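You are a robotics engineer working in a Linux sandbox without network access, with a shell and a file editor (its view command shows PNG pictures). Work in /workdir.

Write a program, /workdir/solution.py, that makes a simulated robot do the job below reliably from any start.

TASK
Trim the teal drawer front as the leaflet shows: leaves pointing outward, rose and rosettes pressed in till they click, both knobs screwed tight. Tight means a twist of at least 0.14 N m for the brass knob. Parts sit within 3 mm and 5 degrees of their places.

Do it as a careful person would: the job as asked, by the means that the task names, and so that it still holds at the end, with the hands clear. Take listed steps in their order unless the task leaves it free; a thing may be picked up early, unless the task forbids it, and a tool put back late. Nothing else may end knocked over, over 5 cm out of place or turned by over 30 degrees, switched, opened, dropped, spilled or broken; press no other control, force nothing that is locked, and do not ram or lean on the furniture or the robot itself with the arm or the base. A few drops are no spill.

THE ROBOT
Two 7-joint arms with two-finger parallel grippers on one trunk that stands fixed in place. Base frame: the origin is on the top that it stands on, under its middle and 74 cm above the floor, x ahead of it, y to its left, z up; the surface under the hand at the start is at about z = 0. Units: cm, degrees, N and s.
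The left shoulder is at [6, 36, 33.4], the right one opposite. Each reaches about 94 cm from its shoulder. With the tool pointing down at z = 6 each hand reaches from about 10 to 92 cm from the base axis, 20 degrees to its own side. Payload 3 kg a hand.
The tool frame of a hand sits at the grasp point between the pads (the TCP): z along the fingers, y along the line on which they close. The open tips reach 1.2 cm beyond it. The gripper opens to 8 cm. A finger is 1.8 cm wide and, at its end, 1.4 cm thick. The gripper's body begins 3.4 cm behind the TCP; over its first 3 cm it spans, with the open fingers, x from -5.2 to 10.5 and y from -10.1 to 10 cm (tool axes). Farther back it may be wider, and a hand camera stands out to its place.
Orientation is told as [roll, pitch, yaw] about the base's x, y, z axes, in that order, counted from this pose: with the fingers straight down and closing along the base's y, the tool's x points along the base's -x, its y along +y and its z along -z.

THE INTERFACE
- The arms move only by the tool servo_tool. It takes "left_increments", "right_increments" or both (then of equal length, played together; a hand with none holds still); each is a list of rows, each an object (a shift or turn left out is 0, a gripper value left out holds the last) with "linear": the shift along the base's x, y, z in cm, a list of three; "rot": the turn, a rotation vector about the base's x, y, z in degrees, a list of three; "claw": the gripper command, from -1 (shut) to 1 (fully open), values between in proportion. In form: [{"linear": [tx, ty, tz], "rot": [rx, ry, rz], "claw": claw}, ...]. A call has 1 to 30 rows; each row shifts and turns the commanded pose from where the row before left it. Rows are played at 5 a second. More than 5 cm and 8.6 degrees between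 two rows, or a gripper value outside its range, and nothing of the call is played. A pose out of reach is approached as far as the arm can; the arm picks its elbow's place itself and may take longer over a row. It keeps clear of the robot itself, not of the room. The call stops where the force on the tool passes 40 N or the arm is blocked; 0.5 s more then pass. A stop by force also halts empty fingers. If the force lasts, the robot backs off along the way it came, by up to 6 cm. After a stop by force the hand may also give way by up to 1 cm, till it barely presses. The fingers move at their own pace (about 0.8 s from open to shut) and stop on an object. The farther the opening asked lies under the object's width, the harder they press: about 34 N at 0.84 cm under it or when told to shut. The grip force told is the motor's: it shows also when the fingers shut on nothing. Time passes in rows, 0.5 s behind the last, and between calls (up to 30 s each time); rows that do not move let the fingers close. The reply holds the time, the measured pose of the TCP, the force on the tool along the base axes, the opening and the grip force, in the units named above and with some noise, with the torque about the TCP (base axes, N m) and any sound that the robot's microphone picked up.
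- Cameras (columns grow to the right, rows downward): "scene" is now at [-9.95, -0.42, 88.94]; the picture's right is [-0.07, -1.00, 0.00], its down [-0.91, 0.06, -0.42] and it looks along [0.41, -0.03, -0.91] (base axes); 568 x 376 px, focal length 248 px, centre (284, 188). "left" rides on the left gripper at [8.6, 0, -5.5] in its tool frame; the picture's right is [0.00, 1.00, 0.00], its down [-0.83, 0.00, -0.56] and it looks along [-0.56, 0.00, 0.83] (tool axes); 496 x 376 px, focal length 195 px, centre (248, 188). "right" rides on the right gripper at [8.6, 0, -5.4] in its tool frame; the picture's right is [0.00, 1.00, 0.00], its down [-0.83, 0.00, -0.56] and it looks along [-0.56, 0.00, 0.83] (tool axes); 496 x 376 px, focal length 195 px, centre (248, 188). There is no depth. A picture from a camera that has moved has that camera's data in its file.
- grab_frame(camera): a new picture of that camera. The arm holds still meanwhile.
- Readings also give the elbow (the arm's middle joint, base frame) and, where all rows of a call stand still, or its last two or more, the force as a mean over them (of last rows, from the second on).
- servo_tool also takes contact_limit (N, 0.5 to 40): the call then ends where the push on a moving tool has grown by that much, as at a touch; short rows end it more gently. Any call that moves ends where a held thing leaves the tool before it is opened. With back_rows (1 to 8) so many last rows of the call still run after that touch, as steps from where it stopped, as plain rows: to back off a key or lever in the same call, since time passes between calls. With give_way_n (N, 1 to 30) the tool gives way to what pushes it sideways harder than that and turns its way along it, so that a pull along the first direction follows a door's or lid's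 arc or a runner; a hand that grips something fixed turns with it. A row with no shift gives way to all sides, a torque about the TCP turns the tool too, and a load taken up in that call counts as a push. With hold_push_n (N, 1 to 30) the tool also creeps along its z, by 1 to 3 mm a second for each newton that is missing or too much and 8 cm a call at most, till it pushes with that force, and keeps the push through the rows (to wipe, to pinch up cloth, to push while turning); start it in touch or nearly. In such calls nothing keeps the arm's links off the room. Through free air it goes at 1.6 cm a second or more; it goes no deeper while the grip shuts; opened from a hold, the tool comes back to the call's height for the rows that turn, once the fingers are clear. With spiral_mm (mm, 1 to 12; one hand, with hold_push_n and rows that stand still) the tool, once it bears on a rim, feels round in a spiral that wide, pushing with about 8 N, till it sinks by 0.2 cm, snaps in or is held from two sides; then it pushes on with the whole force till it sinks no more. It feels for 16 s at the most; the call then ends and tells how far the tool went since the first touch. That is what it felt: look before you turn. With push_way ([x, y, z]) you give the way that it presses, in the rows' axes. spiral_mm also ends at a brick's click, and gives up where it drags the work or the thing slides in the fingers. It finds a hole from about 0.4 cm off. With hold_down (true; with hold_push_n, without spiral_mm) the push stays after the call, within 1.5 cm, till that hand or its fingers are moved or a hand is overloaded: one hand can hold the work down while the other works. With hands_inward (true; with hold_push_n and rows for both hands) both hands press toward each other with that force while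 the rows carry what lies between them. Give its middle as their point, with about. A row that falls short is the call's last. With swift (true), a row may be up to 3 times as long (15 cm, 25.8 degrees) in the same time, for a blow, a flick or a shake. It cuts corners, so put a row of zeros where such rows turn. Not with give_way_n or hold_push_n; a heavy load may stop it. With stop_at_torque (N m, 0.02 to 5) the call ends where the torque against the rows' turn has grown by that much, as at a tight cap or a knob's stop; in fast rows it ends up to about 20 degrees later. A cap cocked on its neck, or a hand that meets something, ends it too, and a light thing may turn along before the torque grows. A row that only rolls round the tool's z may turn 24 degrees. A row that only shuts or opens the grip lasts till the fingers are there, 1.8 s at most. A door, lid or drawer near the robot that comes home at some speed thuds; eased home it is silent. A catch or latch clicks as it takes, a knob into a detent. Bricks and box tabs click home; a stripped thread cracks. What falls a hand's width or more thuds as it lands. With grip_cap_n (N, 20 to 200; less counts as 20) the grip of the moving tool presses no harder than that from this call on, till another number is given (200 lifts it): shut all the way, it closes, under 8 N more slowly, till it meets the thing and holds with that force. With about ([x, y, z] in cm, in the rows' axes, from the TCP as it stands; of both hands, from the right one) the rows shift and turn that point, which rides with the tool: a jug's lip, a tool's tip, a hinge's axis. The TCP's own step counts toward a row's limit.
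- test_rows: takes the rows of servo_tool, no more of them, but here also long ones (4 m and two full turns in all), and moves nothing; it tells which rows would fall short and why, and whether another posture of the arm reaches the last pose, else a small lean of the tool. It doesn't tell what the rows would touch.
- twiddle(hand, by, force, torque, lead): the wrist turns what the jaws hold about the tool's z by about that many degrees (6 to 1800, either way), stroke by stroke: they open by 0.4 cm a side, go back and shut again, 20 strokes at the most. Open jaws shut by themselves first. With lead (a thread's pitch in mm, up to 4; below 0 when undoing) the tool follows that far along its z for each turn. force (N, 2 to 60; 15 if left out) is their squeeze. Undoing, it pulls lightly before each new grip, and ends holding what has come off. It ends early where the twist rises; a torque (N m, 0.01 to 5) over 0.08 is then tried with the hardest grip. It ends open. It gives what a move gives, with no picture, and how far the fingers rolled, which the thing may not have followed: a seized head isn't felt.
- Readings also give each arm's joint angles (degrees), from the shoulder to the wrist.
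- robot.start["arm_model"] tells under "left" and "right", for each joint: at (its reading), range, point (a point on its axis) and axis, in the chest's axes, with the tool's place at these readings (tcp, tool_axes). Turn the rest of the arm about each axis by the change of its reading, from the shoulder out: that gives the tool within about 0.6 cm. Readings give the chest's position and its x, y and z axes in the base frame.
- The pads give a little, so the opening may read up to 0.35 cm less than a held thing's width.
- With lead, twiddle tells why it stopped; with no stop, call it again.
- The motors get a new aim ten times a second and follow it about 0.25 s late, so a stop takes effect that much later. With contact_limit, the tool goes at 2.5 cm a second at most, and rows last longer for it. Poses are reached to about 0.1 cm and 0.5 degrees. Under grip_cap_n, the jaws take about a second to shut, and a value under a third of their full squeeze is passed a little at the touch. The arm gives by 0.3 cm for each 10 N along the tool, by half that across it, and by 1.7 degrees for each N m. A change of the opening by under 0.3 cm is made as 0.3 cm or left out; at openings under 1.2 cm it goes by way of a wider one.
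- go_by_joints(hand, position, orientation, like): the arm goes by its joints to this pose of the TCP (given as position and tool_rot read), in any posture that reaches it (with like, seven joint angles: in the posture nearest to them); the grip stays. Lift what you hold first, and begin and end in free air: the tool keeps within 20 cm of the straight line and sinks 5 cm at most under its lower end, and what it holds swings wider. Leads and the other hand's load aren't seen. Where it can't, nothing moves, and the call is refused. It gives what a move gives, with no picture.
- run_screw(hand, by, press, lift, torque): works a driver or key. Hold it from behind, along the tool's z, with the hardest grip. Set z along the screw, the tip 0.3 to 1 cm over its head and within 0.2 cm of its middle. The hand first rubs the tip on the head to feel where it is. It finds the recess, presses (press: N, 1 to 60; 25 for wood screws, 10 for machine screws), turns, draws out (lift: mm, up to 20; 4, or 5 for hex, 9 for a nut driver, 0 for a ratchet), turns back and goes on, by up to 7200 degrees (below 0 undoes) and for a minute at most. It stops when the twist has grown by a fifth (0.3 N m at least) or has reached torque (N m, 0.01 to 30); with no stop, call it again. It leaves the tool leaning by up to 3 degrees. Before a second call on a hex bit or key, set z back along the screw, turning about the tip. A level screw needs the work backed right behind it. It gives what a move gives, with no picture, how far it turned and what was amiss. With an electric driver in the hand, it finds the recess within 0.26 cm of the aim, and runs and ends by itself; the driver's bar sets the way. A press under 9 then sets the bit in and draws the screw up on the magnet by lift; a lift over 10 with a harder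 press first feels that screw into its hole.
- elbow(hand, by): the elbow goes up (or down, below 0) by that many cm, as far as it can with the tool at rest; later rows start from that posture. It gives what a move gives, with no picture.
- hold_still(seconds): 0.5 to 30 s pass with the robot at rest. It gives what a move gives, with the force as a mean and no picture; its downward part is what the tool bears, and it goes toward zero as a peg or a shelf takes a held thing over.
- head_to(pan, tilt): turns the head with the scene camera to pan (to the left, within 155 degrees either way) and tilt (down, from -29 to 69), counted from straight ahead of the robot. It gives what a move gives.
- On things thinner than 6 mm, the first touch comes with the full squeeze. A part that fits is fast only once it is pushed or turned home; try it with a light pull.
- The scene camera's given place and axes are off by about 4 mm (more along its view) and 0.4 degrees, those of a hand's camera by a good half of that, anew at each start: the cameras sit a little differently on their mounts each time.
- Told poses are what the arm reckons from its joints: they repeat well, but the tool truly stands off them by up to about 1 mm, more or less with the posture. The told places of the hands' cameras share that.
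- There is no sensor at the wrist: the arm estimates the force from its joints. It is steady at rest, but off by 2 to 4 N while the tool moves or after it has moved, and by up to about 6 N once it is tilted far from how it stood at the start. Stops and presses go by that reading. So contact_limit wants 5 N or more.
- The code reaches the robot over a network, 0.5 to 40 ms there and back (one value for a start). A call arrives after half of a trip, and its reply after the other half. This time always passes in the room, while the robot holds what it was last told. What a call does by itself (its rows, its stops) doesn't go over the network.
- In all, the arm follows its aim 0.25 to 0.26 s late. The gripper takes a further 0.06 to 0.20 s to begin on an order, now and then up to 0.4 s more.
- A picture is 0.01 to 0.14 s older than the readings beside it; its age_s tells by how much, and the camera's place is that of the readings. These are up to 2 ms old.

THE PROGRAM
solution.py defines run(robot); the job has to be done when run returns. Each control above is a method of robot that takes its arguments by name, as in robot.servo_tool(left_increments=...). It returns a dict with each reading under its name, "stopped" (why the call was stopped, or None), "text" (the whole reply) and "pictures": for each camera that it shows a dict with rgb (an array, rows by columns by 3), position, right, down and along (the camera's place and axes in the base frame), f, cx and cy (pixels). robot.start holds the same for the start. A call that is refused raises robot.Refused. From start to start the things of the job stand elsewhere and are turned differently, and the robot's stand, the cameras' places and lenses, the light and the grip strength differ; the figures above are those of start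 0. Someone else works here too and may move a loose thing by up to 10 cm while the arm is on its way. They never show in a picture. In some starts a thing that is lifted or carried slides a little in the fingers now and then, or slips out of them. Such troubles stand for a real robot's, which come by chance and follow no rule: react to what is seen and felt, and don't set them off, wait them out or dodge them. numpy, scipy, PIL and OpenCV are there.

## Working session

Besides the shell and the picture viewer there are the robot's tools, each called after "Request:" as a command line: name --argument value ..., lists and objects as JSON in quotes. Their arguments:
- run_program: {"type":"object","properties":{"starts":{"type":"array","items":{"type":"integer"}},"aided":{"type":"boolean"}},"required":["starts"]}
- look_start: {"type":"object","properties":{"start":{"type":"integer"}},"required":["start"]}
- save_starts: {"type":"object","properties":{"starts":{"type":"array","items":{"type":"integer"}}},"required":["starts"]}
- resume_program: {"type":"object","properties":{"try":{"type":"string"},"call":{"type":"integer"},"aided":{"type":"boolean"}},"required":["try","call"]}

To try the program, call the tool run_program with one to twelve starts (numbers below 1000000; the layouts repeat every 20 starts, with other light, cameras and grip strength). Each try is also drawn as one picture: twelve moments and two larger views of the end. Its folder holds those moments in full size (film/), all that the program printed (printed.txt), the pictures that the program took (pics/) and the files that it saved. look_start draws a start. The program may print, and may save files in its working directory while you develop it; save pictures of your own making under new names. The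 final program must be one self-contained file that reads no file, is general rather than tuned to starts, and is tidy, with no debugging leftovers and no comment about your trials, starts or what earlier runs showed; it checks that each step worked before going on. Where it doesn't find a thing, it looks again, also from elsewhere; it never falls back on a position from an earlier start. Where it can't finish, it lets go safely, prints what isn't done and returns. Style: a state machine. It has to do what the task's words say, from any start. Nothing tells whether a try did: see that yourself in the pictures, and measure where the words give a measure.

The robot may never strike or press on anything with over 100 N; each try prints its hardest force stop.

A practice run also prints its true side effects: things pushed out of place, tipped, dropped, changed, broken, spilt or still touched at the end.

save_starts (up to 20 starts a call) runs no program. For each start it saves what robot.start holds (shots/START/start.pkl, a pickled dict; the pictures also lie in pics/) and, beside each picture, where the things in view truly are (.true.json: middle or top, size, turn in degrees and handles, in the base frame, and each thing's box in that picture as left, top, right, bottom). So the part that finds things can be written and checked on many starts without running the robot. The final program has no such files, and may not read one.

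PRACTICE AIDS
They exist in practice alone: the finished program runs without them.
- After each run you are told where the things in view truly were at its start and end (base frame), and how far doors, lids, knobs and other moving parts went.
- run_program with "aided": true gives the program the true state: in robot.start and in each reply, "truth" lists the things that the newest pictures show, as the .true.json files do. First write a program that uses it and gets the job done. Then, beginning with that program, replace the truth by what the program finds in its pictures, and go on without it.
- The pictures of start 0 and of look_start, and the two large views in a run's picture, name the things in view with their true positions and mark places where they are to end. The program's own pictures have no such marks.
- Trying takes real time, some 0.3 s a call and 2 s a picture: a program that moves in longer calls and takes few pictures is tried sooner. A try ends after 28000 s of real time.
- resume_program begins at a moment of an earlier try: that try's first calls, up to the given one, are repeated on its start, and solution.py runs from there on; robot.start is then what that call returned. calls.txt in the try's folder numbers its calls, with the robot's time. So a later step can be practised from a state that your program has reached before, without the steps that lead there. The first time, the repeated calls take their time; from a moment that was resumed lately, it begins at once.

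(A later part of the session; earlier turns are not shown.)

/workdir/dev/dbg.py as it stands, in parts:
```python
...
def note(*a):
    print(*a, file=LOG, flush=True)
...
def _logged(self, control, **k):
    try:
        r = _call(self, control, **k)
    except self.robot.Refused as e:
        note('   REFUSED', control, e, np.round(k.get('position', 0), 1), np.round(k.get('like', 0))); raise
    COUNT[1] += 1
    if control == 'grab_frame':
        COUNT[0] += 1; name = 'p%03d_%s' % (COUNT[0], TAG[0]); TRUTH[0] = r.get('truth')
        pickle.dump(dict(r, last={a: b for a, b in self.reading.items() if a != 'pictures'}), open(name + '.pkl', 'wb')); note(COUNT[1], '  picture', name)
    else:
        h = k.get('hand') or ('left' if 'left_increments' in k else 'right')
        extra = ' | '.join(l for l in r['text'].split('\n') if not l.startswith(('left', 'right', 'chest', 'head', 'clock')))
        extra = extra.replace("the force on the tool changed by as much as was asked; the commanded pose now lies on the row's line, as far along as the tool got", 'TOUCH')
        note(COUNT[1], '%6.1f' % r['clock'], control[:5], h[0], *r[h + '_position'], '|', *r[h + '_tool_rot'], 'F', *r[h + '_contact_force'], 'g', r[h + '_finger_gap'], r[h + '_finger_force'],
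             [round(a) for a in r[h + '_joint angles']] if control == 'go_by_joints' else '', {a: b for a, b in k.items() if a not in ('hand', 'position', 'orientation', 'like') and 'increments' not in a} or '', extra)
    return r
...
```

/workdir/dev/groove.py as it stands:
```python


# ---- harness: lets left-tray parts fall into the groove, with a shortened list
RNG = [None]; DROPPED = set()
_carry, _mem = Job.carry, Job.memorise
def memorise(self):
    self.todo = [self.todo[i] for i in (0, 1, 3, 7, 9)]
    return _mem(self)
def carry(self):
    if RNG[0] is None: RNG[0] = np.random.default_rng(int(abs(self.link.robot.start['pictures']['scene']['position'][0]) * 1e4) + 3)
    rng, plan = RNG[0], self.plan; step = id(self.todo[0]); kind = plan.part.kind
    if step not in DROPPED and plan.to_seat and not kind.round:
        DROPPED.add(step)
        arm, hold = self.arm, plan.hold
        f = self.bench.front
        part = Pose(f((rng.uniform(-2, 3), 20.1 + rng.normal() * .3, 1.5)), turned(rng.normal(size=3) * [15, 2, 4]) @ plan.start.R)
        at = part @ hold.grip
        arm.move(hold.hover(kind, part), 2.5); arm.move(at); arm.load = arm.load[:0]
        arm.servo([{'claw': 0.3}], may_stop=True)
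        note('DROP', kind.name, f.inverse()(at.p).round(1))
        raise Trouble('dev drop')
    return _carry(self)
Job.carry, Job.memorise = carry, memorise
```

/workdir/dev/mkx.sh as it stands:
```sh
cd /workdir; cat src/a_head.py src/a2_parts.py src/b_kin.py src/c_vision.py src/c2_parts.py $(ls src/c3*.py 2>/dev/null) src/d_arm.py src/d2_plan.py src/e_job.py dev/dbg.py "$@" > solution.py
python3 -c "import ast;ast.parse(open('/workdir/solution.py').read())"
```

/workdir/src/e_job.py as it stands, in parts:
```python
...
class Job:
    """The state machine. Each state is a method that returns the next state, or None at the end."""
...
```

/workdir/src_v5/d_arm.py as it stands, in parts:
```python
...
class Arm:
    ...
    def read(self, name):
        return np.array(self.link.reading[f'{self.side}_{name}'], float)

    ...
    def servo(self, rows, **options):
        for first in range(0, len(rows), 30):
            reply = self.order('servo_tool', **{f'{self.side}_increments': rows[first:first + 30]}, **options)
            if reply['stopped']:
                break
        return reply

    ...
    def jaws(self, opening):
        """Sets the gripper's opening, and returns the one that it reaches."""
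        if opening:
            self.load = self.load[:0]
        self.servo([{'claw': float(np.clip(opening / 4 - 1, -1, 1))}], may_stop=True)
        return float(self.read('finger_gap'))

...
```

```bash
cd /workdir; grep -n -A22 "PLAN rose0" runs/022_start21/log.txt | cut -c1-230 | tail -14; echo; grep -h -B1 -A1 -E "passed|40 N" runs/022_start2*/log.txt | cut -c1-330; grep -h FEEL runs/022*/log.txt | tr '\n' ' '; python3 dev/ep.py '022_start*' | cut -c1-1500
```

```text
50-47   81.0 servo r 28.25 -38.76 4.12 | 0.0 -8.2 120.4 F -0.2 1.4 0.0 g 4.39 28.5   
51-48   82.5 servo r 28.24 -38.78 5.34 | 0.0 -8.2 120.4 F 1.0 0.2 -0.1 g 4.39 29.0  {'contact_limit': 15} 
52-49   84.0 servo r 28.21 -38.77 9.81 | 0.0 -8.2 120.4 F 0.4 0.9 -0.3 g 4.39 29.3   
53-50   picture p014_rose0
54-HOLES [[0.01, -0.02, 0.0]]
55-51   87.2 servo r 26.08 -7.72 9.8 | 0.0 -8.1 120.2 F 0.8 0.0 -0.1 g 4.39 28.9   
56-52   picture p015_rose0
57-53   88.1 servo r 26.3 -7.64 9.91 | 0.0 -8.1 120.2 F 1.0 -0.8 0.1 g 4.39 28.6   
58-54   89.4 servo r 26.12 -7.65 6.03 | 0.1 -7.8 120.3 F -0.1 0.5 0.1 g 4.39 29.2   
59-55   93.2 servo r 26.11 -7.62 4.81 | 0.1 -7.9 120.8 F 1.0 0.1 1.7 g 4.39 28.8  {'contact_limit': 6} stopped in row 17 (right hand): TOUCH
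60-INSERT [-0.06  0.03  0.09]
61-56   95.9 servo r 26.15 -7.65 4.68 | 0.2 -8.1 120.7 F 1.5 -0.4 1.3 g 4.39 28.6  {'contact_limit': 24} heard: snap | stopped in row 11 (right hand): TOUCH
62-57   96.8 servo r 26.13 -7.65 4.67 | -0.2 -7.8 120.8 F 1.2 -0.3 0.6 g 5.59 0.2   
63-58   98.3 servo r 26.13 -7.64 6.71 | -0.2 -7.9 120.8 F 0.3 0.5 0.8 g 5.59 0.0  {'contact_limit': 15} 

357  667.3 servo r 25.1 17.73 5.19 | -0.2 0.1 175.9 F 0.3 3.1 7.6 g 2.81 0.1   
358  668.8 servo r 25.18 17.49 5.2 | 0.7 0.2 176.0 F 1.3 -1.1 1.2 g 1.34 27.5   stops so far: 1, the hardest at 40 N | stopped in row 1 (right hand): the force on the tool passed its limit at 40 N (the readings are from after the stop); the commanded pose is now the measured one
359  670.3 servo r 25.15 17.43 6.34 | 0.7 0.2 176.0 F 1.4 0.3 -0.9 g 1.34 27.6  {'contact_limit': 15} stops so far: 1, the hardest at 40 N
360  671.8 servo r 25.28 17.55 10.74 | 0.1 0.2 175.6 F 1.4 -1.4 -0.9 g 1.34 27.7   stops so far: 1, the hardest at 40 N
361  672.5 servo r 26.95 15.98 10.74 | 0.0 0.1 175.6 F 0.8 0.3 -0.6 g 1.34 27.7   stops so far: 1, the hardest at 40 N
362  677.0 go_by r 38.5 -0.55 25.06 | 55.8 47.4 -5.8 F 0.7 -1.2 1.5 g 1.34 28.4 [27, 0, 1, 144, 82, 68, 2]  stops so far: 1, the hardest at 40 N
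363  677.7 servo r 38.48 -0.51 25.03 | 55.2 47.7 -6.1 F 0.3 -1.3 1.9 g 1.34 28.5   stops so far: 1, the hardest at 40 N
364  679.0 servo l 34.0 42.03 51.97 | 0.0 0.0 0.0 F 0.4 0.5 1.3 g 3.08 0.0   stops so far: 1, the hardest at 40 N
365  683.6 go_by l 45.48 11.76 25.56 | 49.6 -53.9 -166.2 F 0.6 -0.6 2.6 g 3.08 0.2 [8, 4, 2, 138, 67, 79, -170]  stops so far: 1, the hardest at 40 N
366  685.1 servo l 42.66 4.47 22.33 | 49.7 -53.9 -166.7 F 0.9 -2.0 2.3 g 3.08 0.0   stops so far: 1, the hardest at 40 N
367  687.4 servo l 41.47 1.45 20.97 | 49.6 -53.9 -166.6 F 1.0 -0.6 1.9 g 3.08 0.1  {'contact_limit': 10} stops so far: 1, the hardest at 40 N
368  688.5 servo l 41.58 1.48 21.03 | 49.9 -53.7 -166.8 F 2.6 -0.5 3.0 g 1.55 27.9   stops so far: 1, the hardest at 40 N
369  689.4 servo r 38.49 -0.49 25.06 | 55.3 47.8 -5.9 F 0.9 -2.4 1.2 g 3.23 0.0   stops so far: 1, the hardest at 40 N
370  691.3 servo r 39.56 -3.15 26.15 | 55.3 47.7 -6.5 F 0.4 -2.3 0.7 g 3.23 0.1   stops so far: 1, the hardest at 40 N
371  692.8 servo r 42.37 -10.92 29.64 | 55.2 47.6 -6.0 F 0.6 -1.3 1.6 g 3.23 0.1   stops so far: 1, the hardest at 40 N
372  695.2 go_by r 33.99 -42.05 52.06 | 0.0 0.0 0.0 F 0.8 -0.5 0.6 g 3.23 0.1 [-11, -47, -1, 132, 0, 95, -12]  stops so far: 1, the hardest at 40 N
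373  697.0 go_by l 47.6 6.38 24.61 | 19.0 -30.1 -148.3 F -0.2 -0.9 0.7 g 1.54 27.9 [18, 1, 9, 133, 45, 54, -147]  stops so far: 1, the hardest at 40 N
374  699.7 go_by l 54.87 10.8 23.15 | 12.9 21.8 -141.6 F 0.5 2.2 1.3 g 1.54 28.3 [41, 2, -13, 138, -37, 23, -85]  stops so far: 1, the hardest at 40 N
   REFUSED go_by_joints it found no way there; nothing moved [40.5  6.2 18.3] [  74.    4.  -45.  143. -118.   -9.  -23.]
375  701.4 go_by l 50.62 5.88 22.29 | 24.0 28.0 -151.2 F 0.0 1.1 0.0 g 1.54 27.9 [42, 3, -14, 140, -78, 7, -54]  stops so far: 1, the hardest at 40 N
376  703.0 go_by l 40.52 6.21 18.31 | 23.6 20.5 -167.7 F -0.2 0.7 0.2 g 1.54 27.7 [70, 3, -42, 143, -116, -8, -24]  stops so far: 1, the hardest at 40 N
377  704.6 go_by l 26.17 20.93 9.86 | 0.0 0.0 179.9 F 0.3 -1.0 0.6 g 1.54 28.1 [84, 12, -55, 153, -153, -22, 4]  stops so far: 1, the hardest at 40 N
378  706.1 servo l 26.09 20.79 5.95 | 0.3 0.1 179.8 F -0.1 -1.6 21.7 g 1.54 28.0   stops so far: 1, the hardest at 40 N
379  706.8 servo l 26.1 20.7 5.89 | 0.3 0.0 -179.8 F 0.2 -3.4 29.9 g 1.54 28.1   stops so far: 1, the hardest at 40 N
380  707.5 servo l 26.12 20.69 5.86 | 0.5 -0.1 -179.8 F 0.3 -8.0 32.5 g 1.54 28.1   stops so far: 1, the hardest at 40 N
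TROUBLE insert short4 Trouble('the left arm falls short of [26. 21.  5.]')
381  708.5 servo l 26.15 20.66 5.66 | 0.4 0.0 -179.8 F 1.1 0.2 3.8 g 1.52 27.7  {'contact_limit': 8} stops so far: 1, the hardest at 40 N | stopped in row 2 (left hand): TOUCH
382  709.6 servo l 26.15 20.64 5.56 | 0.4 0.0 -179.8 F 0.4 -0.2 0.6 g 2.72 0.1   stops so far: 1, the hardest at 40 N
383  711.1 servo l 26.16 20.67 7.61 | 0.5 0.0 -179.8 F 1.5 0.2 1.1 g 2.72 0.1  {'contact_limit': 15} stops so far: 1, the hardest at 40 N
384  712.2 servo l 26.09 20.69 10.54 | 0.5 0.0 -179.8 F -0.3 -0.2 0.8 g 2.72 0.2   stops so far: 1, the hardest at 40 N
385  713.9 go_by l 47.12 15.14 19.58 | 34.6 16.4 -125.1 F 0.8 0.7 -0.3 g 2.72 0.0 [61, -3, -42, 148, -116, 6, 3]  stops so far: 1, the hardest at 40 N
386  715.5 go_by l 58.11 32.33 35.35 | 48.0 6.7 -66.3 F 1.5 1.5 -0.1 g 2.72 0.1 [38, -18, -29, 142, -77, 36, -3]  stops so far: 1, the hardest at 40 N
387  717.3 go_by l 48.38 46.91 45.23 | 30.0 -2.5 -21.2 F 0.7 1.2 0.1 g 2.72 0.0 [13, -33, -15, 137, -39, 66, -7]  stops so far: 1, the hardest at 40 N
388  718.9 go_by l 34.02 41.99 52.0 | 0.0 -0.2 -0.1 F 0.1 -1.0 1.3 g 2.72 0.0 [-11, -47, 0, 132, 0, 95, -12]  stops so far: 1, the hardest at 40 N
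389  720.2 servo l 34.03 41.99 52.03 | 0.0 -0.2 -0.1 F -0.1 -0.7 0.8 g 7.96 0.0   stops so far: 1, the hardest at 40 N
390  721.3 servo r 34.03 -41.97 52.03 | 0.0 0.1 0.0 F 1.3 0.2 -0.2 g 7.99 0.0   stops so far: 1, the hardest at 40 N
391   picture p068_short4
--
FOUND [(0.9, [24.5, 20.0, 3.7]), (0.89, [24.7, 19.9, 3.6]), (0.89, [24.4, 20.2, 3.7])]
394  727.7 go_by l 56.66 22.58 26.42 | -23.4 37.5 88.9 F 1.5 1.4 1.3 g 7.96 0.1 [-26, -6, 37, 142, 77, 33, 45]  stops so far: 1, the hardest at 40 N
395  729.3 go_by l 46.17 22.65 11.36 | 19.0 23.6 173.8 F 0.6 1.0 1.0 g 7.96 0.1 [-33, 12, 56, 147, 116, 3, 74]  stops so far: 1, the hardest at 40 N
396  731.0 go_by l 23.13 18.75 11.92 | 0.1 -21.6 -134.8 F 0.5 0.0 2.1 g 7.96 0.1 [-46, 32, 80, 152, 158, -28, 99]  stops so far: 1, the hardest at 40 N
397   picture p071_short4
398  736.9 go_by l 27.06 17.34 11.22 | 0.1 -8.1 -45.1 F 0.3 0.7 0.6 g 7.96 0.0 [-34, 18, 91, 159, 122, -23, -116]  stops so far: 1, the hardest at 40 N
399   picture p072_short4
400  738.4 go_by l 29.75 13.27 11.63 | -1.3 -9.5 -29.5 F -0.8 0.4 1.3 g 7.96 0.0 [-16, 18, 73, 150, 125, -24, -103]  stops so far: 1, the hardest at 40 N
401  741.7 go_by l 28.67 15.71 11.8 | -0.7 -18.7 31.6 F 0.4 0.4 0.2 g 7.96 0.0 [75, 12, -11, 148, 141, -27, -49]  stops so far: 1, the hardest at 40 N
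402  742.9 go_by l 25.8 21.19 11.93 | -0.3 -21.9 45.0 F 0.0 0.5 0.0 g 7.96 0.0 [94, 10, -29, 155, 145, -28, -37]  stops so far: 1, the hardest at 40 N
403   picture p073_short4
404  745.8 go_by l 32.48 9.07 13.06 | 0.5 -20.9 -92.0 F 0.2 0.3 0.9 g 7.96 0.1 [86, -6, -37, 163, 60, 12, -102]  stops so far: 1, the hardest at 40 N
405  748.5 go_by l 23.19 21.32 11.89 | 0.0 -22.0 134.8 F 0.5 -1.3 2.3 g 7.96 0.0 [84, -23, -51, 171, -27, 50, -164]  stops so far: 1, the hardest at 40 N
406   picture p074_short4
--
PLAN short4 right [24.46 19.47  3.51] [-0.    0.1   0.63] yaw 4 lean 0 w 1.66 second None tray  berth [42.4  4.7  2.3] cpu 259
407  779.9 servo r 34.03 -41.97 52.03 | 0.0 0.1 0.1 F 2.1 0.2 0.1 g 2.96 0.1   stops so far: 1, the hardest at 40 N
408  782.4 go_by l 38.0 31.09 30.55 | -11.1 -2.4 -109.1 F 0.3 -0.5 0.9 g 7.96 0.0 [36, -35, -26, 151, -13, 73, -88]  stops so far: 1, the hardest at 40 N
409  784.9 go_by l 34.0 41.97 52.03 | 0.2 0.0 0.3 F -0.5 -0.6 1.3 g 7.96 0.0 [-12, -47, 0, 132, 0, 95, -12]  stops so far: 1, the hardest at 40 N
410  787.5 go_by r 49.21 -13.11 35.35 | -0.4 -0.1 2.0 F 1.4 -0.3 -1.1 g 2.96 0.0 [27, -11, 1, 128, 0, 63, 26]  stops so far: 1, the hardest at 40 N
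411  790.1 go_by r 27.57 16.5 9.05 | -0.1 0.0 3.8 F 0.9 0.3 0.5 g 2.96 0.1 [67, 26, 1, 123, -1, 31, 65]  stops so far: 1, the hardest at 40 N
412  791.2 servo r 24.42 19.26 8.99 | -0.1 0.0 4.2 F 2.0 -0.3 -0.1 g 2.96 0.0   stops so far: 1, the hardest at 40 N
413  792.3 servo r 24.56 19.19 6.8 | 0.2 0.0 3.8 F 1.2 -0.1 0.0 g 2.96 0.0   stops so far: 1, the hardest at 40 N
414  793.0 servo r 24.48 19.29 6.81 | 0.2 0.0 3.8 F 1.3 0.1 -0.3 g 2.96 0.1   stops so far: 1, the hardest at 40 N
415  794.9 servo r 24.47 19.2 5.23 | 0.0 0.0 3.9 F 0.9 1.0 0.1 g 2.96 0.1  {'contact_limit': 10} stops so far: 1, the hardest at 40 N | stopped in row 7 (right hand): TOUCH
TROUBLE grasp short4 Trouble('the fingers met something above the short moulding')
416  795.6 servo r 24.47 19.21 5.23 | 0.0 0.0 3.9 F 0.9 0.8 0.1 g 2.96 0.1   stops so far: 1, the hardest at 40 N
417  797.2 servo r 24.44 19.19 7.23 | 0.0 0.0 3.8 F 1.5 0.8 -0.2 g 2.96 0.0  {'contact_limit': 15} stops so far: 1, the hardest at 40 N
418  798.7 servo r 24.44 19.19 10.24 | 0.0 0.0 3.8 F 1.1 0.3 -1.1 g 2.96 0.0   stops so far: 1, the hardest at 40 N
419  799.4 servo l 34.01 41.97 52.0 | 0.2 0.1 0.1 F 0.1 -0.2 1.7 g 7.96 0.1   stops so far: 1, the hardest at 40 N
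420  801.1 servo r 27.4 16.51 10.19 | 0.0 0.0 3.9 F 1.5 0.8 -0.2 g 2.96 0.1   stops so far: 1, the hardest at 40 N
421  802.9 go_by r 49.08 -13.51 35.83 | -0.6 -0.2 1.8 F 1.4 0.6 -0.9 g 2.96 0.1 [28, -12, -1, 128, -1, 64, 26]  stops so far: 1, the hardest at 40 N
422  804.8 go_by r 34.0 -41.99 52.03 | -0.2 -0.3 0.2 F 1.7 0.4 -0.7 g 2.96 0.0 [-12, -48, 0, 132, 0, 95, -12]  stops so far: 1, the hardest at 40 N
423  805.9 servo r 34.01 -42.0 52.01 | -0.2 0.1 0.2 F 0.7 0.1 -0.7 g 8.0 0.0   stops so far: 1, the hardest at 40 N
424   picture p075_short4
--
FOUND [(0.9, [24.3, 19.5, 5.1]), (0.89, [24.5, 20.0, 3.6]), (0.88, [24.4, 20.5, 3.3])]
427  811.6 go_by l 56.66 22.11 26.44 | -23.6 37.5 89.4 F 0.8 1.4 1.2 g 7.96 0.1 [-27, -7, 39, 142, 78, 32, 45]  stops so far: 1, the hardest at 40 N
428  813.2 go_by l 45.92 22.16 11.91 | 19.0 23.4 174.4 F 1.2 1.0 1.7 g 7.96 0.0 [-37, 12, 62, 148, 116, 2, 75]  stops so far: 1, the hardest at 40 N
429  814.9 go_by l 22.97 18.25 13.36 | 0.0 -21.8 -135.2 F 1.6 0.1 1.7 g 7.96 0.0 [-49, 32, 85, 152, 158, -30, 100]  stops so far: 1, the hardest at 40 N
430   picture p078_short4
431  821.0 go_by l 26.86 16.87 12.69 | 0.0 -8.0 -45.2 F 0.5 0.1 0.6 g 7.96 0.0 [-40, 18, 96, 157, 129, -25, -123]  stops so far: 1, the hardest at 40 N
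432   picture p079_short4
433  822.9 go_by l 42.37 8.83 17.91 | 26.6 -15.8 -84.3 F 0.8 1.5 0.1 g 7.96 0.1 [-12, 12, 67, 148, 86, -25, -121]  stops so far: 1, the hardest at 40 N
434  825.9 go_by l 36.69 -10.59 17.09 | 38.3 19.3 -175.0 F -0.1 1.1 1.4 g 7.96 0.0 [50, 17, 3, 147, -14, -26, -115]  stops so far: 1, the hardest at 40 N
435  829.0 go_by l 21.34 2.46 10.33 | -3.3 10.9 77.6 F -0.9 0.1 0.7 g 7.96 0.0 [109, 22, -59, 146, -114, -28, -110]  stops so far: 1, the hardest at 40 N
436  830.7 go_by l 25.58 20.7 13.38 | 0.2 -21.7 44.7 F 0.6 -0.3 0.7 g 7.96 0.1 [135, 32, -87, 153, -158, -29, -107]  stops so far: 1, the hardest at 40 N
437   picture p080_short4
438  832.0 go_by l 28.99 9.44 12.07 | -18.1 -8.4 55.1 F 1.8 1.5 0.7 g 7.96 0.0 [127, 24, -81, 147, -139, -16, -114]  stops so far: 1, the hardest at 40 N
439  834.9 go_by l 34.46 14.78 15.57 | -13.4 -4.1 129.6 F 1.1 0.3 0.5 g 7.96 0.0 [86, -16, -49, 160, -43, 40, -157]  stops so far: 1, the hardest at 40 N
440  836.1 go_by l 22.99 20.8 13.41 | 0.0 -21.7 135.2 F 0.5 -1.0 1.6 g 7.96 0.0 [80, -26, -45, 171, -24, 53, -164]  stops so far: 1, the hardest at 40 N
441   picture p081_short4
--
PLAN short4 left [24.43 19.47  3.52] [-2.53 -0.29  1.02] yaw 4 lean -44 w 1.66 second (1.4, array([ 1.95, -0.  ,  1.75])) tray  berth [24.4 26.   2.7] cpu 301
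442  867.4 servo l 23.03 20.79 13.41 | 0.0 -21.8 135.2 F 0.5 -1.1 1.7 g 2.92 0.0   stops so far: 1, the hardest at 40 N
443  872.3 go_by l 26.92 19.44 9.47 | 0.2 43.9 3.9 F 0.1 -1.6 3.2 g 2.92 0.0 [36, 7, -9, 154, 24, 62, 10]  stops so far: 1, the hardest at 40 N
444  873.4 servo l 26.95 19.46 6.89 | 0.1 43.9 3.8 F 0.6 -2.0 3.9 g 2.92 0.1   stops so far: 1, the hardest at 40 N
445  874.1 servo l 26.99 19.44 6.8 | 0.1 43.9 3.8 F 0.6 -2.0 3.7 g 2.92 0.1   stops so far: 1, the hardest at 40 N
446  875.8 servo l 26.95 19.41 5.59 | -0.4 44.0 3.4 F 0.4 -2.2 4.1 g 2.9 0.2  {'contact_limit': 10} stops so far: 1, the hardest at 40 N | stopped in row 6 (left hand): TOUCH
TROUBLE grasp short4 Trouble('the fingers met something above the short moulding')
447  876.5 servo l 26.94 19.41 5.59 | -0.5 44.0 3.4 F 0.1 -2.3 3.9 g 2.9 0.1   stops so far: 1, the hardest at 40 N
448  878.0 servo l 26.96 19.42 7.6 | -0.5 44.0 3.4 F -0.4 -2.1 3.1 g 2.92 0.1  {'contact_limit': 15} stops so far: 1, the hardest at 40 N
449  879.3 servo l 26.92 19.46 10.59 | -0.5 44.0 3.4 F -1.3 -2.3 3.1 g 2.92 0.1   stops so far: 1, the hardest at 40 N
450  881.0 go_by l 39.42 27.98 30.64 | -11.7 20.8 -5.7 F -0.4 -0.3 1.5 g 2.92 0.0 [9, -22, -2, 143, 12, 79, -1]  stops so far: 1, the hardest at 40 N
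451  882.6 go_by l 34.0 41.98 52.02 | 0.0 0.1 0.2 F 0.0 0.3 0.6 g 2.92 0.2 [-12, -47, 0, 132, 0, 96, -12]  stops so far: 1, the hardest at 40 N
452  883.9 servo l 34.01 41.98 52.03 | 0.0 0.1 0.2 F -0.1 0.3 1.2 g 7.97 0.1   stops so far: 1, the hardest at 40 N
453  884.6 servo r 34.01 -41.99 52.02 | -0.2 0.1 0.2 F 0.4 0.5 -0.4 g 8.0 0.1   stops so far: 1, the hardest at 40 N
454   picture p082_short4
--
FOUND [(0.9, [24.5, 19.8, 3.6]), (0.9, [24.4, 20.0, 3.9]), (0.9, [24.5, 20.0, 3.7])]
457  890.1 go_by l 56.69 22.42 26.49 | -23.4 37.8 89.0 F 0.8 1.0 2.2 g 7.97 0.0 [-25, -6, 36, 142, 77, 33, 45]  stops so far: 1, the hardest at 40 N
458  891.7 go_by l 46.31 22.54 11.37 | 19.0 23.4 173.7 F 1.3 2.1 1.4 g 7.97 0.1 [-35, 13, 58, 147, 116, 2, 74]  stops so far: 1, the hardest at 40 N
459  893.3 go_by l 23.18 18.5 11.81 | 0.2 -21.6 -134.8 F 0.1 0.5 2.0 g 7.97 0.0 [-45, 32, 79, 152, 158, -28, 99]  stops so far: 1, the hardest at 40 N
460   picture p085_short4
461  899.3 go_by l 27.16 17.11 11.1 | -0.1 -8.1 -45.1 F 0.4 1.0 1.3 g 7.97 0.0 [-33, 18, 89, 159, 123, -22, -116]  stops so far: 1, the hardest at 40 N
462   picture p086_short4
463  900.7 go_by l 29.9 13.12 11.51 | -1.5 -9.9 -29.6 F -0.2 0.2 1.4 g 7.97 0.0 [-15, 18, 73, 151, 124, -24, -102]  stops so far: 1, the hardest at 40 N
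464  903.9 go_by l 28.72 15.49 11.67 | -0.4 -18.4 31.7 F 0.8 0.4 0.9 g 7.97 0.1 [73, 12, -10, 147, 142, -27, -50]  stops so far: 1, the hardest at 40 N
465  905.2 go_by l 25.85 21.07 11.81 | -0.1 -21.7 45.1 F 1.7 0.4 0.8 g 7.97 0.1 [93, 11, -28, 155, 146, -28, -38]  stops so far: 1, the hardest at 40 N
466   picture p087_short4
467  908.0 go_by l 32.8 9.1 13.07 | 1.1 -20.7 -92.2 F 0.7 1.1 2.9 g 7.97 0.1 [81, -5, -31, 162, 62, 12, -103]  stops so far: 1, the hardest at 40 N
468  910.7 go_by l 23.27 21.15 11.79 | 0.1 -22.0 135.1 F 1.0 -2.2 2.2 g 7.97 0.0 [84, -22, -50, 171, -26, 50, -165]  stops so far: 1, the hardest at 40 N
469   picture p088_short4
--
PLAN short4 right [24.46 19.5   3.53] [-0.   -0.1   0.62] yaw -176 lean 0 w 1.66 second None tray  berth [42.4  4.7  2.3] cpu 343
470  942.0 servo r 34.01 -41.99 52.02 | -0.2 0.1 0.2 F 0.4 0.3 0.3 g 2.92 0.1   stops so far: 1, the hardest at 40 N
471  944.6 go_by l 38.0 30.94 30.46 | -11.1 -2.7 -109.5 F 0.3 -1.4 2.2 g 7.97 0.1 [36, -35, -26, 151, -13, 73, -88]  stops so far: 1, the hardest at 40 N
472  947.1 go_by l 33.95 42.04 52.02 | -0.2 -0.1 0.3 F -0.7 0.7 1.6 g 7.97 0.0 [-11, -47, -1, 132, 0, 95, -12]  stops so far: 1, the hardest at 40 N
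473  949.9 go_by r 49.26 -13.15 35.37 | -0.2 0.2 91.7 F 1.3 -0.2 -0.2 g 2.92 0.2 [26, -11, 2, 128, 0, 63, -64]  stops so far: 1, the hardest at 40 N
474  951.9 go_by r 27.45 16.42 9.03 | -0.1 0.2 -176.6 F 1.2 -1.3 -0.7 g 2.92 0.0 [65, 25, 3, 124, -3, 31, -114]  stops so far: 1, the hardest at 40 N
475  952.8 servo r 24.5 19.3 9.04 | -0.1 -0.2 -176.2 F 1.6 0.0 -1.1 g 2.92 0.1   stops so far: 1, the hardest at 40 N
476  954.7 servo r 24.51 19.34 6.77 | -0.1 -0.3 -176.2 F 1.0 1.0 -1.3 g 2.92 0.0   stops so far: 1, the hardest at 40 N
477  955.4 servo r 24.55 19.32 6.75 | 0.3 0.0 -176.6 F 1.6 0.5 -0.8 g 2.92 0.1   stops so far: 1, the hardest at 40 N
478  956.1 servo r 24.41 19.33 6.86 | 0.3 0.1 -176.6 F 1.4 0.8 -0.9 g 2.92 0.1   stops so far: 1, the hardest at 40 N
479  957.9 servo r 24.49 19.34 5.25 | -0.1 0.0 -176.3 F 0.3 0.3 0.5 g 2.92 0.1  {'contact_limit': 10} stops so far: 1, the hardest at 40 N | stopped in row 6 (right hand): TOUCH
TROUBLE grasp short4 Trouble('the fingers met something above the short moulding')
480  958.6 servo r 24.49 19.33 5.25 | 0.0 0.0 -176.3 F 0.5 0.5 -0.2 g 2.92 0.5   stops so far: 1, the hardest at 40 N
481  960.2 servo r 24.47 19.3 7.23 | 0.0 0.1 -176.3 F 0.7 0.3 -1.3 g 2.92 0.1  {'contact_limit': 15} stops so far: 1, the hardest at 40 N
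482  961.5 servo r 24.49 19.24 10.24 | 0.0 0.1 -176.3 F 0.7 -0.4 0.0 g 2.92 0.1   stops so far: 1, the hardest at 40 N
483  962.6 servo r 24.49 19.25 10.24 | 0.0 0.1 -176.3 F 0.9 -0.3 0.1 g 8.0 0.0   stops so far: 1, the hardest at 40 N
484  963.5 servo r 27.52 16.5 10.19 | -0.1 0.0 -176.3 F 0.8 0.6 0.1 g 8.0 0.1   stops so far: 1, the hardest at 40 N
485  967.7 go_by r 33.6 -2.37 16.98 | 0.1 22.2 0.1 F 1.8 1.0 -0.7 g 8.0 0.0 [57, 4, -12, 138, 20, 55, 31]  stops so far: 1, the hardest at 40 N
486   picture p089_short4
--
REVIEW long moulding 0.94 [-0.04 -0.32  0.  ]
487  969.4 go_by r 43.6 -21.26 36.65 | 10.2 11.1 5.2 F 1.2 0.3 -0.2 g 8.0 0.0 [22, -21, -5, 135, 11, 76, 9]  stops so far: 1, the hardest at 40 N
488  971.1 go_by r 33.94 -42.02 52.02 | 0.3 -0.3 0.1 F 1.4 -1.4 -0.9 g 8.0 0.0 [-12, -48, 0, 132, 0, 95, -12]  stops so far: 1, the hardest at 40 N
--
198  278.7 servo r 30.71 18.44 5.91 | 37.6 -2.0 -178.6 F -1.3 0.7 -3.3 g 1.31 39.1   
199  279.8 servo r 30.77 17.89 6.44 | 38.1 -1.9 -178.7 F -1.3 -0.3 0.9 g 4.6 0.0   stops so far: 1, the hardest at 45 N | stopped in row 1 (right hand): the force on the tool passed its limit at 45 N (the readings are from after the stop); the commanded pose is now the measured one
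DROP short moulding [-0.3 21.   2.6]
FEEL 0.05 FEEL -0.03 FEEL 0.03 FEEL -0.03 FEEL 0.0 FEEL -0.04 FEEL 0.06 FEEL -0.01 FEEL -0.0 FEEL 0.02 FEEL -0.04 FEEL 0.03 FEEL -0.01 FEEL 0.35 FEEL 0.01 FEEL -0.02 FEEL -0.0 FEEL -0.02 == 022_start20

[80] DROP leaf [ 0.1 19.9  2.8] > seat c0.6 r l0 w2.3 F-0.03 OK
[151] DROP long moulding [-1.  20.5  2.7] > seat c0.4 r l0 w1.4 F-0.03 OK
[187] REAL short4 !grasp:the fingers met something above the short m@187 > seat c1.3 r l0 w1.4
[205] DROP short moulding [ 1.2 20.3  2.8] | ex4 s1.08 t61/41 e2.7,-1,-0.9 | ex4 s1.09 t70/41 e4.4,-1.4,-0.7 > tray c11.4 r l0 w1.53 !lift:the part slipped out of the right hand')@252 | ex4 s1.09 t82/111 e-1.5,-1.5,-0 > tray c9.7 r l0 w1.36 R1.4 !grasp:the fingers met something above the short m@288 | ex4 s1.23 t117/117 e-0,0,0.1 > tray c8.5 l l0 w1.57 R1.4 !grasp:the fingers met something above the short m@320 | ex4 s1.25 t119/125 e-0.1,-0,0 > tray c8.8 r l0 w1.58 R1.4 !insert:the left arm falls short of [26. 21.  5.]')@380 | ex4 s1.25 t29/42 e-0,-0.1,0.2 > tray c9.1 r l0 w1.66 !grasp:the fingers met something above the short m@415 | ex4 s1.3 t27/42 e-0.1,-0.1,0.2 > tray c13.0 l l-44 w1.66 R1.4 !grasp:the fingers met something above the short m@446 | ex4 s1.24 t30/42 e-0,-0,0.2 > tray c12.1 r l0 w1.66 !grasp:the fingers met something above the short m@479
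== 022_start21

[83] DROP leaf [-0.4 20.1  2.9] > seat c1.9 r l0 w2.3 F-0.04 OK
[160] DROP long moulding [-0.4 19.7  2.9] > seat c1.3 r l0 w1.4 F-0.01 OK
[208] DROP short moulding [ 0.2 19.7  2.8] > seat c2.6 r l0 w1.4 F-0.0 OK
== 022_start22

[80] DROP leaf [-1.1 20.5  2.8] > seat c0.6 l l0 w2.3 F-0.04 OK
[151] DROP long moulding [ 0.1 19.   2.7] > seat c0.4 r l0 w1.4 F-0.01 OK
[199] DROP short moulding [-0.3 21.   2.6] > seat c1.1 r l0 w1.4 !grasp:the fingers met something above the short m@207 | ex4 s1.31 t61/106 e2.5,-2.4,-0.4Traceback (most recent call last):
  File "/workdir/dev/ep.py", line 24, in <module>
    out=' > %s c%s %s l%s w%s%s'%('seat' if ' seat' in l else 'tray',last,l.split()[2][0],m.group(1),m.group(2),'' if m.group(3)=='None' else ' R'+m.group(3)[1:]); seat=' seat' in l
                                                                                          ^^^^^^^
AttributeError: 'NoneType' object has no attribute 'group'
```

```bash
cd /workdir; python3 - <<'E'
p='dev/groove.py'; s=open(p).read()
s=s.replace("for i in (0, 1, 3, 7, 9)]","for i in (1, 2, 7, 8, 9, 10)]")
s=s.replace("Job.carry, Job.memorise = carry, memorise","""_choose = Job.choose
def choose(self):
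    if self.todo and any(p.kind is self.todo[0].kind for p in self.bench.seated): self.todo.pop(0)
    if self.troubles >= 7 and self.todo: self.todo = self.todo[2:]; self.troubles = 0; note('GIVEUP')
    self.reviewed = True
    return _choose(self)
Job.carry, Job.memorise, Job.choose = carry, memorise, choose""")
s=s.replace("arm.servo([{'claw': 0.3}], may_stop=True)","arm.jaws(hold.width + 1.2)").replace("20.1 + rng.normal() * .3, 1.5","20.1 + rng.normal() * .3, 2.0")
open(p,'w').write(s)
p='dev/ep.py'; s=open(p).read()
s=s.replace("w ([\\d.]+) second","w (-?[\\d.]+) second")
open(p,'w').write(s)
E
sed -i "s/        extra = extra.replace(/        extra = __import__('re').sub(r'stops so far: \\\\d+, the hardest at \\\\d+ N( \\\\| )?', '', extra).replace(/" dev/dbg.py; grep -n "extra = " dev/dbg.py | cut -c1-200
bash dev/mkx.sh dev/groove.py
```

```text
22:        extra = ' | '.join(l for l in r['text'].split('\n') if not l.startswith(('left', 'right', 'chest', 'head', 'clock')))
23:        extra = __import__('re').sub(r'stops so far: \d+, the hardest at \d+ N( \| )?', '', extra).replace("the force on the tool changed by as much as was asked; the commanded pose now lies on the
```

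Request:
run_program --starts '[20,21,22,23,24,25]' --aided true

```text
start 20: the program ran to its end; ended at 804 s after 455 calls; force stops 0; side effects: none; picture: runs/023_start20/film.png
truly, at the start (base frame, cm): long beaded moulding middle [28.5, 36.0, 3.0], turned 0.0 degrees; long beaded moulding middle [28.5, 31.0, 3.0], turned 0.0 degrees; short beaded moulding middle [24.5, 26.0, 3.0], turned 0.0 degrees; short beaded moulding middle [24.5, 21.0, 3.0], turned 0.0 degrees; cast leaf middle [35.4, 26.0, 2.9], turned 0.0 degrees; cast leaf middle [35.4, 21.0, 2.9], turned 0.0 degrees; small cast rosette middle [20.5, -26.5, 3.3], turned -90.0 degrees; small cast rosette middle [20.5, -33.5, 3.3], turned -90.0 degrees; small cast rosette middle [28.0, -26.5, 3.3], turned -90.0 degrees; large cast rose middle [28.0, -33.5, 3.6], turned -90.0 degrees; brass knob middle [35.5, -26.5, 3.9], turned -90.0 degrees; brass knob middle [35.5, -33.5, 3.9], turned -90.0 degrees; drawer front leaflet middle [61.5, -2.8, 13.3], turned -90.0 degrees; trim carrying board middle [32.5, -2.5, 1.4], turned -90.0 degrees; drawer front middle [26.0, -2.5, 2.4], turned -90.0 degrees
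truly, at the end (base frame, cm): long beaded moulding middle [20.0, -2.5, 3.6], turned -90.0 degrees; long beaded moulding middle [28.5, 31.0, 3.0], turned 0.0 degrees; short beaded moulding middle [26.0, -12.6, 3.6], turned 180.0 degrees; short beaded moulding middle [24.6, 21.0, 3.0], turned -1.0 degrees; cast leaf middle [26.0, -8.0, 3.5], turned -90.0 degrees; cast leaf middle [35.4, 21.0, 2.9], turned 0.0 degrees; small cast rosette middle [20.5, -26.5, 3.3], turned -90.0 degrees; small cast rosette middle [20.5, -33.5, 3.3], turned -90.0 degrees; small cast rosette middle [20.5, -40.5, 3.3], turned -90.0 degrees; small cast rosette middle [28.0, -26.5, 3.3], turned -90.0 degrees; large cast rose middle [28.0, -33.5, 3.6], turned -90.0 degrees; brass knob middle [35.5, -26.5, 3.9], turned -90.0 degrees; brass knob middle [35.5, -33.5, 3.9], turned -90.0 degrees
carry: dev drop
carry: dev drop
grasp: the fingers met something above the long moulding
grasp: the fingers met something above the long moulding
carry: dev drop
grasp: the fingers met something above the short moulding
grasp: the fingers met something above the short moulding

start 21: the program ran to its end; ended at 1182 s after 528 calls; force stops 1, the hardest at 40 N; side effects: none; picture: runs/023_start21/film.png
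truly, at the start (base frame, cm): long beaded moulding middle [28.5, 31.0, 3.0], turned 0.0 degrees; long beaded moulding middle [28.5, 26.0, 3.0], turned 0.0 degrees; short beaded moulding middle [24.5, 21.0, 3.0], turned 0.0 degrees; short beaded moulding middle [24.5, 16.0, 3.0], turned 0.0 degrees; cast leaf middle [35.3, 21.0, 2.9], turned 0.0 degrees; cast leaf middle [35.3, 16.0, 2.9], turned 0.0 degrees; small cast rosette middle [20.5, -31.5, 3.3], turned -90.0 degrees; small cast rosette middle [28.0, -31.5, 3.3], turned -90.0 degrees; large cast rose middle [28.0, -38.5, 3.6], turned -90.0 degrees; brass knob middle [35.5, -31.5, 3.9], turned -90.0 degrees; brass knob middle [35.5, -38.5, 3.9], turned -90.0 degrees; drawer front leaflet middle [61.0, -7.5, 13.3], turned -90.0 degrees; trim carrying board middle [32.5, -7.5, 1.4], turned -90.0 degrees
truly, at the end (base frame, cm): long beaded moulding middle [23.2, 12.5, 2.4], turned 0.0 degrees; long beaded moulding middle [28.5, 26.0, 3.0], turned 0.0 degrees; short beaded moulding middle [24.5, 21.0, 3.0], turned 0.0 degrees; short beaded moulding middle [26.6, 18.8, 3.4], turned 8.0 degrees; cast leaf middle [35.3, 21.0, 2.9], turned 0.0 degrees; cast leaf middle [26.0, -13.0, 3.5], turned -90.0 degrees; small cast rosette middle [20.5, -31.5, 3.3], turned -90.0 degrees; small cast rosette middle [20.5, -38.5, 3.3], turned -90.0 degrees; small cast rosette middle [20.5, -45.5, 3.3], turned -90.0 degrees; small cast rosette middle [28.0, -31.5, 3.3], turned -90.0 degrees; large cast rose middle [28.0, -38.5, 3.6], turned -90.0 degrees; brass knob middle [35.5, -31.5, 3.9], turned -90.0 degrees; brass knob middle [35.5, -38.5, 3.9], turned -90.0 degrees
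carry: dev drop
carry: dev drop
hand_over: the right arm does not reach [44. -0. 23.]
hand_over: the left arm does not reach [36.  0. 23.]
drag: the right arm was stopped: stopped in row 1 (right hand): the force on the tool passed its limit at 40 N (the readings are from after the stop); the commanded pose is now the measured one
carry: dev drop
grasp: the fingers met something above the short moulding
grasp: the fingers met something above the short moulding
grasp: the fingers met something above the short moulding

start 22: the program ran to its end; ended at 1152 s after 552 calls; force stops 2, the hardest at 40 N; side effects: none; picture: runs/023_start22/film.png
truly, at the start (base frame, cm): long beaded moulding middle [33.5, 36.0, 3.0], turned 0.0 degrees; long beaded moulding middle [33.5, 31.0, 3.0], turned 0.0 degrees; short beaded moulding middle [29.5, 26.0, 3.0], turned 0.0 degrees; short beaded moulding middle [29.5, 21.0, 3.0], turned 0.0 degrees; cast leaf middle [40.3, 26.0, 2.9], turned 0.0 degrees; cast leaf middle [40.3, 21.0, 2.9], turned 0.0 degrees; small cast rosette middle [25.5, -26.5, 3.3], turned -90.0 degrees; small cast rosette middle [25.5, -33.5, 3.3], turned -90.0 degrees; small cast rosette middle [25.5, -40.5, 3.3], turned -90.0 degrees; small cast rosette middle [33.0, -26.5, 3.3], turned -90.0 degrees; large cast rose middle [33.0, -33.5, 3.6], turned -90.0 degrees; brass knob middle [40.5, -26.5, 3.9], turned -90.0 degrees; brass knob middle [40.5, -33.5, 3.9], turned -90.0 degrees; drawer front leaflet middle [66.4, -0.3, 13.3], turned -90.0 degrees; trim carrying board middle [37.5, -2.5, 1.4], turned -90.0 degrees; drawer front middle [31.0, -2.5, 2.4], turned -90.0 degrees
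truly, at the end (base frame, cm): long beaded moulding middle [33.5, 36.0, 3.0], turned 0.0 degrees; long beaded moulding middle [25.0, -2.5, 3.6], turned -90.0 degrees; short beaded moulding middle [32.5, 17.5, 2.4], turned 0.0 degrees; short beaded moulding middle [31.0, -12.4, 3.6], turned -180.0 degrees; cast leaf middle [30.9, -7.9, 3.5], turned -90.0 degrees; cast leaf middle [40.3, 21.0, 2.9], turned 0.0 degrees; small cast rosette middle [25.5, -26.5, 3.3], turned -90.0 degrees; small cast rosette middle [25.5, -33.5, 3.3], turned -90.0 degrees; small cast rosette middle [25.5, -40.5, 3.3], turned -90.0 degrees; small cast rosette middle [33.0, -26.5, 3.3], turned -90.0 degrees; large cast rose middle [33.0, -33.5, 3.6], turned -90.0 degrees; brass knob middle [40.5, -26.5, 3.9], turned -90.0 degrees; brass knob middle [40.5, -33.5, 3.9], turned -90.0 degrees
carry: dev drop
carry: dev drop
grasp: the fingers met something above the long moulding
carry: dev drop

start 23: the program ran to its end; ended at 1051 s after 508 calls; force stops 0; side effects: none; picture: runs/023_start23/film.png
truly, at the start (base frame, cm): long beaded moulding middle [28.5, 41.0, 3.0], turned 0.0 degrees; long beaded moulding middle [28.5, 36.0, 3.0], turned 0.0 degrees; short beaded moulding middle [24.5, 31.0, 3.0], turned 0.0 degrees; short beaded moulding middle [24.5, 26.0, 3.0], turned 0.0 degrees; cast leaf middle [35.3, 31.0, 2.9], turned 0.0 degrees; cast leaf middle [35.3, 26.0, 2.9], turned 0.0 degrees; small cast rosette middle [20.5, -21.5, 3.3], turned -90.0 degrees; small cast rosette middle [20.5, -28.5, 3.3], turned -90.0 degrees; small cast rosette middle [20.5, -35.5, 3.3], turned -90.0 degrees; small cast rosette middle [28.0, -21.5, 3.3], turned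 -90.0 degrees; large cast rose middle [28.0, -28.5, 3.6], turned -90.0 degrees; brass knob middle [35.5, -21.5, 3.9], turned -90.0 degrees; brass knob middle [35.5, -28.5, 3.9], turned -90.0 degrees; drawer front leaflet middle [61.4, 1.4, 13.3], turned -91.0 degrees; trim carrying board middle [32.5, 2.5, 1.4], turned -90.0 degrees; drawer front middle [26.0, 2.5, 2.4], turned -90.0 degrees
truly, at the end (base frame, cm): long beaded moulding middle [28.5, 41.0, 3.0], turned 0.0 degrees; long beaded moulding middle [20.1, 2.5, 3.6], turned 90.0 degrees; short beaded moulding middle [24.5, 31.0, 3.0], turned 0.0 degrees; short beaded moulding middle [29.6, 22.5, 2.4], turned 0.0 degrees; cast leaf middle [35.3, 30.9, 2.9], turned 2.0 degrees; cast leaf middle [26.1, -2.9, 3.5], turned -89.0 degrees; small cast rosette middle [20.5, -21.5, 3.3], turned -90.0 degrees; small cast rosette middle [20.5, -28.5, 3.3], turned -90.0 degrees; small cast rosette middle [20.5, -35.5, 3.3], turned -90.0 degrees; small cast rosette middle [28.0, -21.5, 3.3], turned -90.0 degrees; large cast rose middle [28.0, -28.5, 3.6], turned -90.0 degrees; brass knob middle [35.5, -21.5, 3.9], turned -90.0 degrees; brass knob middle [35.5, -28.5, 3.9], turned -90.0 degrees
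carry: dev drop
carry: dev drop
grasp: the fingers missed the long moulding
carry: dev drop
grasp: the fingers met something above the short moulding
grasp: the fingers met something above the short moulding

start 24: the program ran to its end; ended at 1329 s after 636 calls; force stops 0; side effects: trim bar2 is still touched; picture: runs/023_start24/film.png
truly, at the start (base frame, cm): long beaded moulding middle [33.5, 46.0, 3.0], turned 0.0 degrees; long beaded moulding middle [33.5, 41.0, 3.0], turned 0.0 degrees; short beaded moulding middle [29.5, 36.0, 3.0], turned 0.0 degrees; short beaded moulding middle [29.5, 31.0, 3.0], turned 0.0 degrees; cast leaf middle [40.3, 36.0, 2.9], turned 0.0 degrees; cast leaf middle [40.3, 31.0, 2.9], turned 0.0 degrees; small cast rosette middle [25.5, -16.5, 3.3], turned -90.0 degrees; small cast rosette middle [25.5, -23.5, 3.3], turned -90.0 degrees; small cast rosette middle [25.5, -30.5, 3.3], turned -90.0 degrees; small cast rosette middle [33.0, -16.5, 3.3], turned -90.0 degrees; large cast rose middle [33.0, -23.5, 3.6], turned -90.0 degrees; brass knob middle [40.5, -16.5, 3.9], turned -90.0 degrees; brass knob middle [40.5, -23.5, 3.9], turned -90.0 degrees; drawer front leaflet middle [66.0, 7.5, 13.3], turned -90.0 degrees; trim carrying board middle [37.5, 7.5, 1.4], turned -90.0 degrees; drawer front middle [31.0, 7.5, 2.4], turned -90.0 degrees
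truly, at the end (base frame, cm): long beaded moulding middle [30.4, 27.5, 2.4], turned 0.0 degrees; long beaded moulding middle [33.5, 41.0, 3.0], turned 0.0 degrees; short beaded moulding middle [40.9, -7.0, 23.8], turned -13.0 degrees; short beaded moulding middle [29.5, 31.0, 3.0], turned 0.0 degrees; cast leaf middle [40.3, 36.0, 2.9], turned 0.0 degrees; cast leaf middle [31.0, 2.1, 3.5], turned -90.0 degrees; small cast rosette middle [25.5, -16.5, 3.3], turned -90.0 degrees; small cast rosette middle [25.5, -23.5, 3.3], turned -90.0 degrees; small cast rosette middle [25.5, -30.5, 3.3], turned -90.0 degrees; small cast rosette middle [33.0, -16.5, 3.3], turned -90.0 degrees; large cast rose middle [33.0, -23.5, 3.6], turned -90.0 degrees; brass knob middle [40.5, -16.5, 3.9], turned -90.0 degrees; brass knob middle [40.5, -23.5, 3.9], turned -90.0 degrees; trim carrying board middle [37.5, 7.5, 1.4], turned -90.0 degrees; drawer front middle [31.0, 7.5, 2.4], turned -90.0 degrees; drawer front leaflet middle [66.0, 7.5, 13.3], turned -90.0 degrees
carry: dev drop
carry: dev drop
grasp: the fingers met something above the long moulding
grasp: the fingers met something above the long moulding
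grasp: the fingers met something above the long moulding
carry: dev drop
grasp: the fingers missed the short moulding
grasp: the fingers met something above the short moulding
hand_over: the fingers missed the short moulding
recover: the right hand does not come free
recover: the right hand does not come free
recover: the right hand does not come free
recover: the right hand does not come free
recover: the right hand does not come free
recover: the right hand does not come free
recover: the right hand does not come free
recover: the right hand does not come free
recover: the right hand does not come free
recover: the right hand does not come free
recover: the right hand does not come free
recover: the right hand does not come free
recover: the right hand does not come free
recover: the right hand does not come free
recover: the right hand does not come free
recover: the right hand does not come free
recover: the right hand does not come free
Not done: the short moulding at [0.0, -10.0] cm from the middle of the front.
Not done: the short moulding at [0.0, 10.0] cm from the middle of the front.

start 25: the program ran to its end; ended at 1197 s after 540 calls; force stops 0; side effects: none; picture: runs/023_start25/film.png
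truly, at the start (base frame, cm): long beaded moulding middle [33.5, 41.0, 3.0], turned 0.0 degrees; long beaded moulding middle [33.5, 36.0, 3.0], turned 0.0 degrees; short beaded moulding middle [29.5, 31.0, 3.0], turned 0.0 degrees; short beaded moulding middle [29.5, 26.0, 3.0], turned 0.0 degrees; cast leaf middle [40.3, 31.0, 2.9], turned 0.0 degrees; cast leaf middle [40.3, 26.0, 2.9], turned 0.0 degrees; small cast rosette middle [25.5, -21.5, 3.3], turned -90.0 degrees; small cast rosette middle [25.5, -28.5, 3.3], turned -90.0 degrees; small cast rosette middle [25.5, -35.5, 3.3], turned -90.0 degrees; small cast rosette middle [33.0, -21.5, 3.3], turned -90.0 degrees; large cast rose middle [33.0, -28.5, 3.6], turned -90.0 degrees; brass knob middle [40.5, -21.5, 3.9], turned -90.0 degrees; brass knob middle [40.5, -28.5, 3.9], turned -90.0 degrees; drawer front leaflet middle [66.0, 2.5, 13.3], turned -90.0 degrees; trim carrying board middle [37.5, 2.5, 1.4], turned -90.0 degrees
truly, at the end (base frame, cm): long beaded moulding middle [33.5, 41.0, 3.0], turned 0.0 degrees; long beaded moulding middle [29.6, 22.4, 2.4], turned 0.0 degrees; short beaded moulding middle [32.1, 24.5, 3.5], turned 2.0 degrees; short beaded moulding middle [29.5, 26.0, 3.0], turned 3.0 degrees; cast leaf middle [40.3, 31.0, 2.9], turned 0.0 degrees; cast leaf middle [31.0, -2.9, 3.5], turned -90.0 degrees; small cast rosette middle [25.5, -21.5, 3.3], turned -90.0 degrees; small cast rosette middle [25.5, -28.5, 3.3], turned -90.0 degrees; small cast rosette middle [25.5, -35.5, 3.3], turned -90.0 degrees; small cast rosette middle [33.0, -21.5, 3.3], turned -90.0 degrees; large cast rose middle [33.0, -28.5, 3.6], turned -90.0 degrees; brass knob middle [40.5, -21.5,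 3.9], turned -90.0 degrees; brass knob middle [40.5, -28.5, 3.9], turned -90.0 degrees
carry: dev drop
carry: dev drop
grasp: the fingers met something above the long moulding
grasp: the fingers met something above the long moulding
grasp: the fingers met something above the long moulding
carry: dev drop
grasp: the fingers met something above the short moulding
grasp: the fingers met something above the short moulding
grasp: the fingers met something above the short moulding
```

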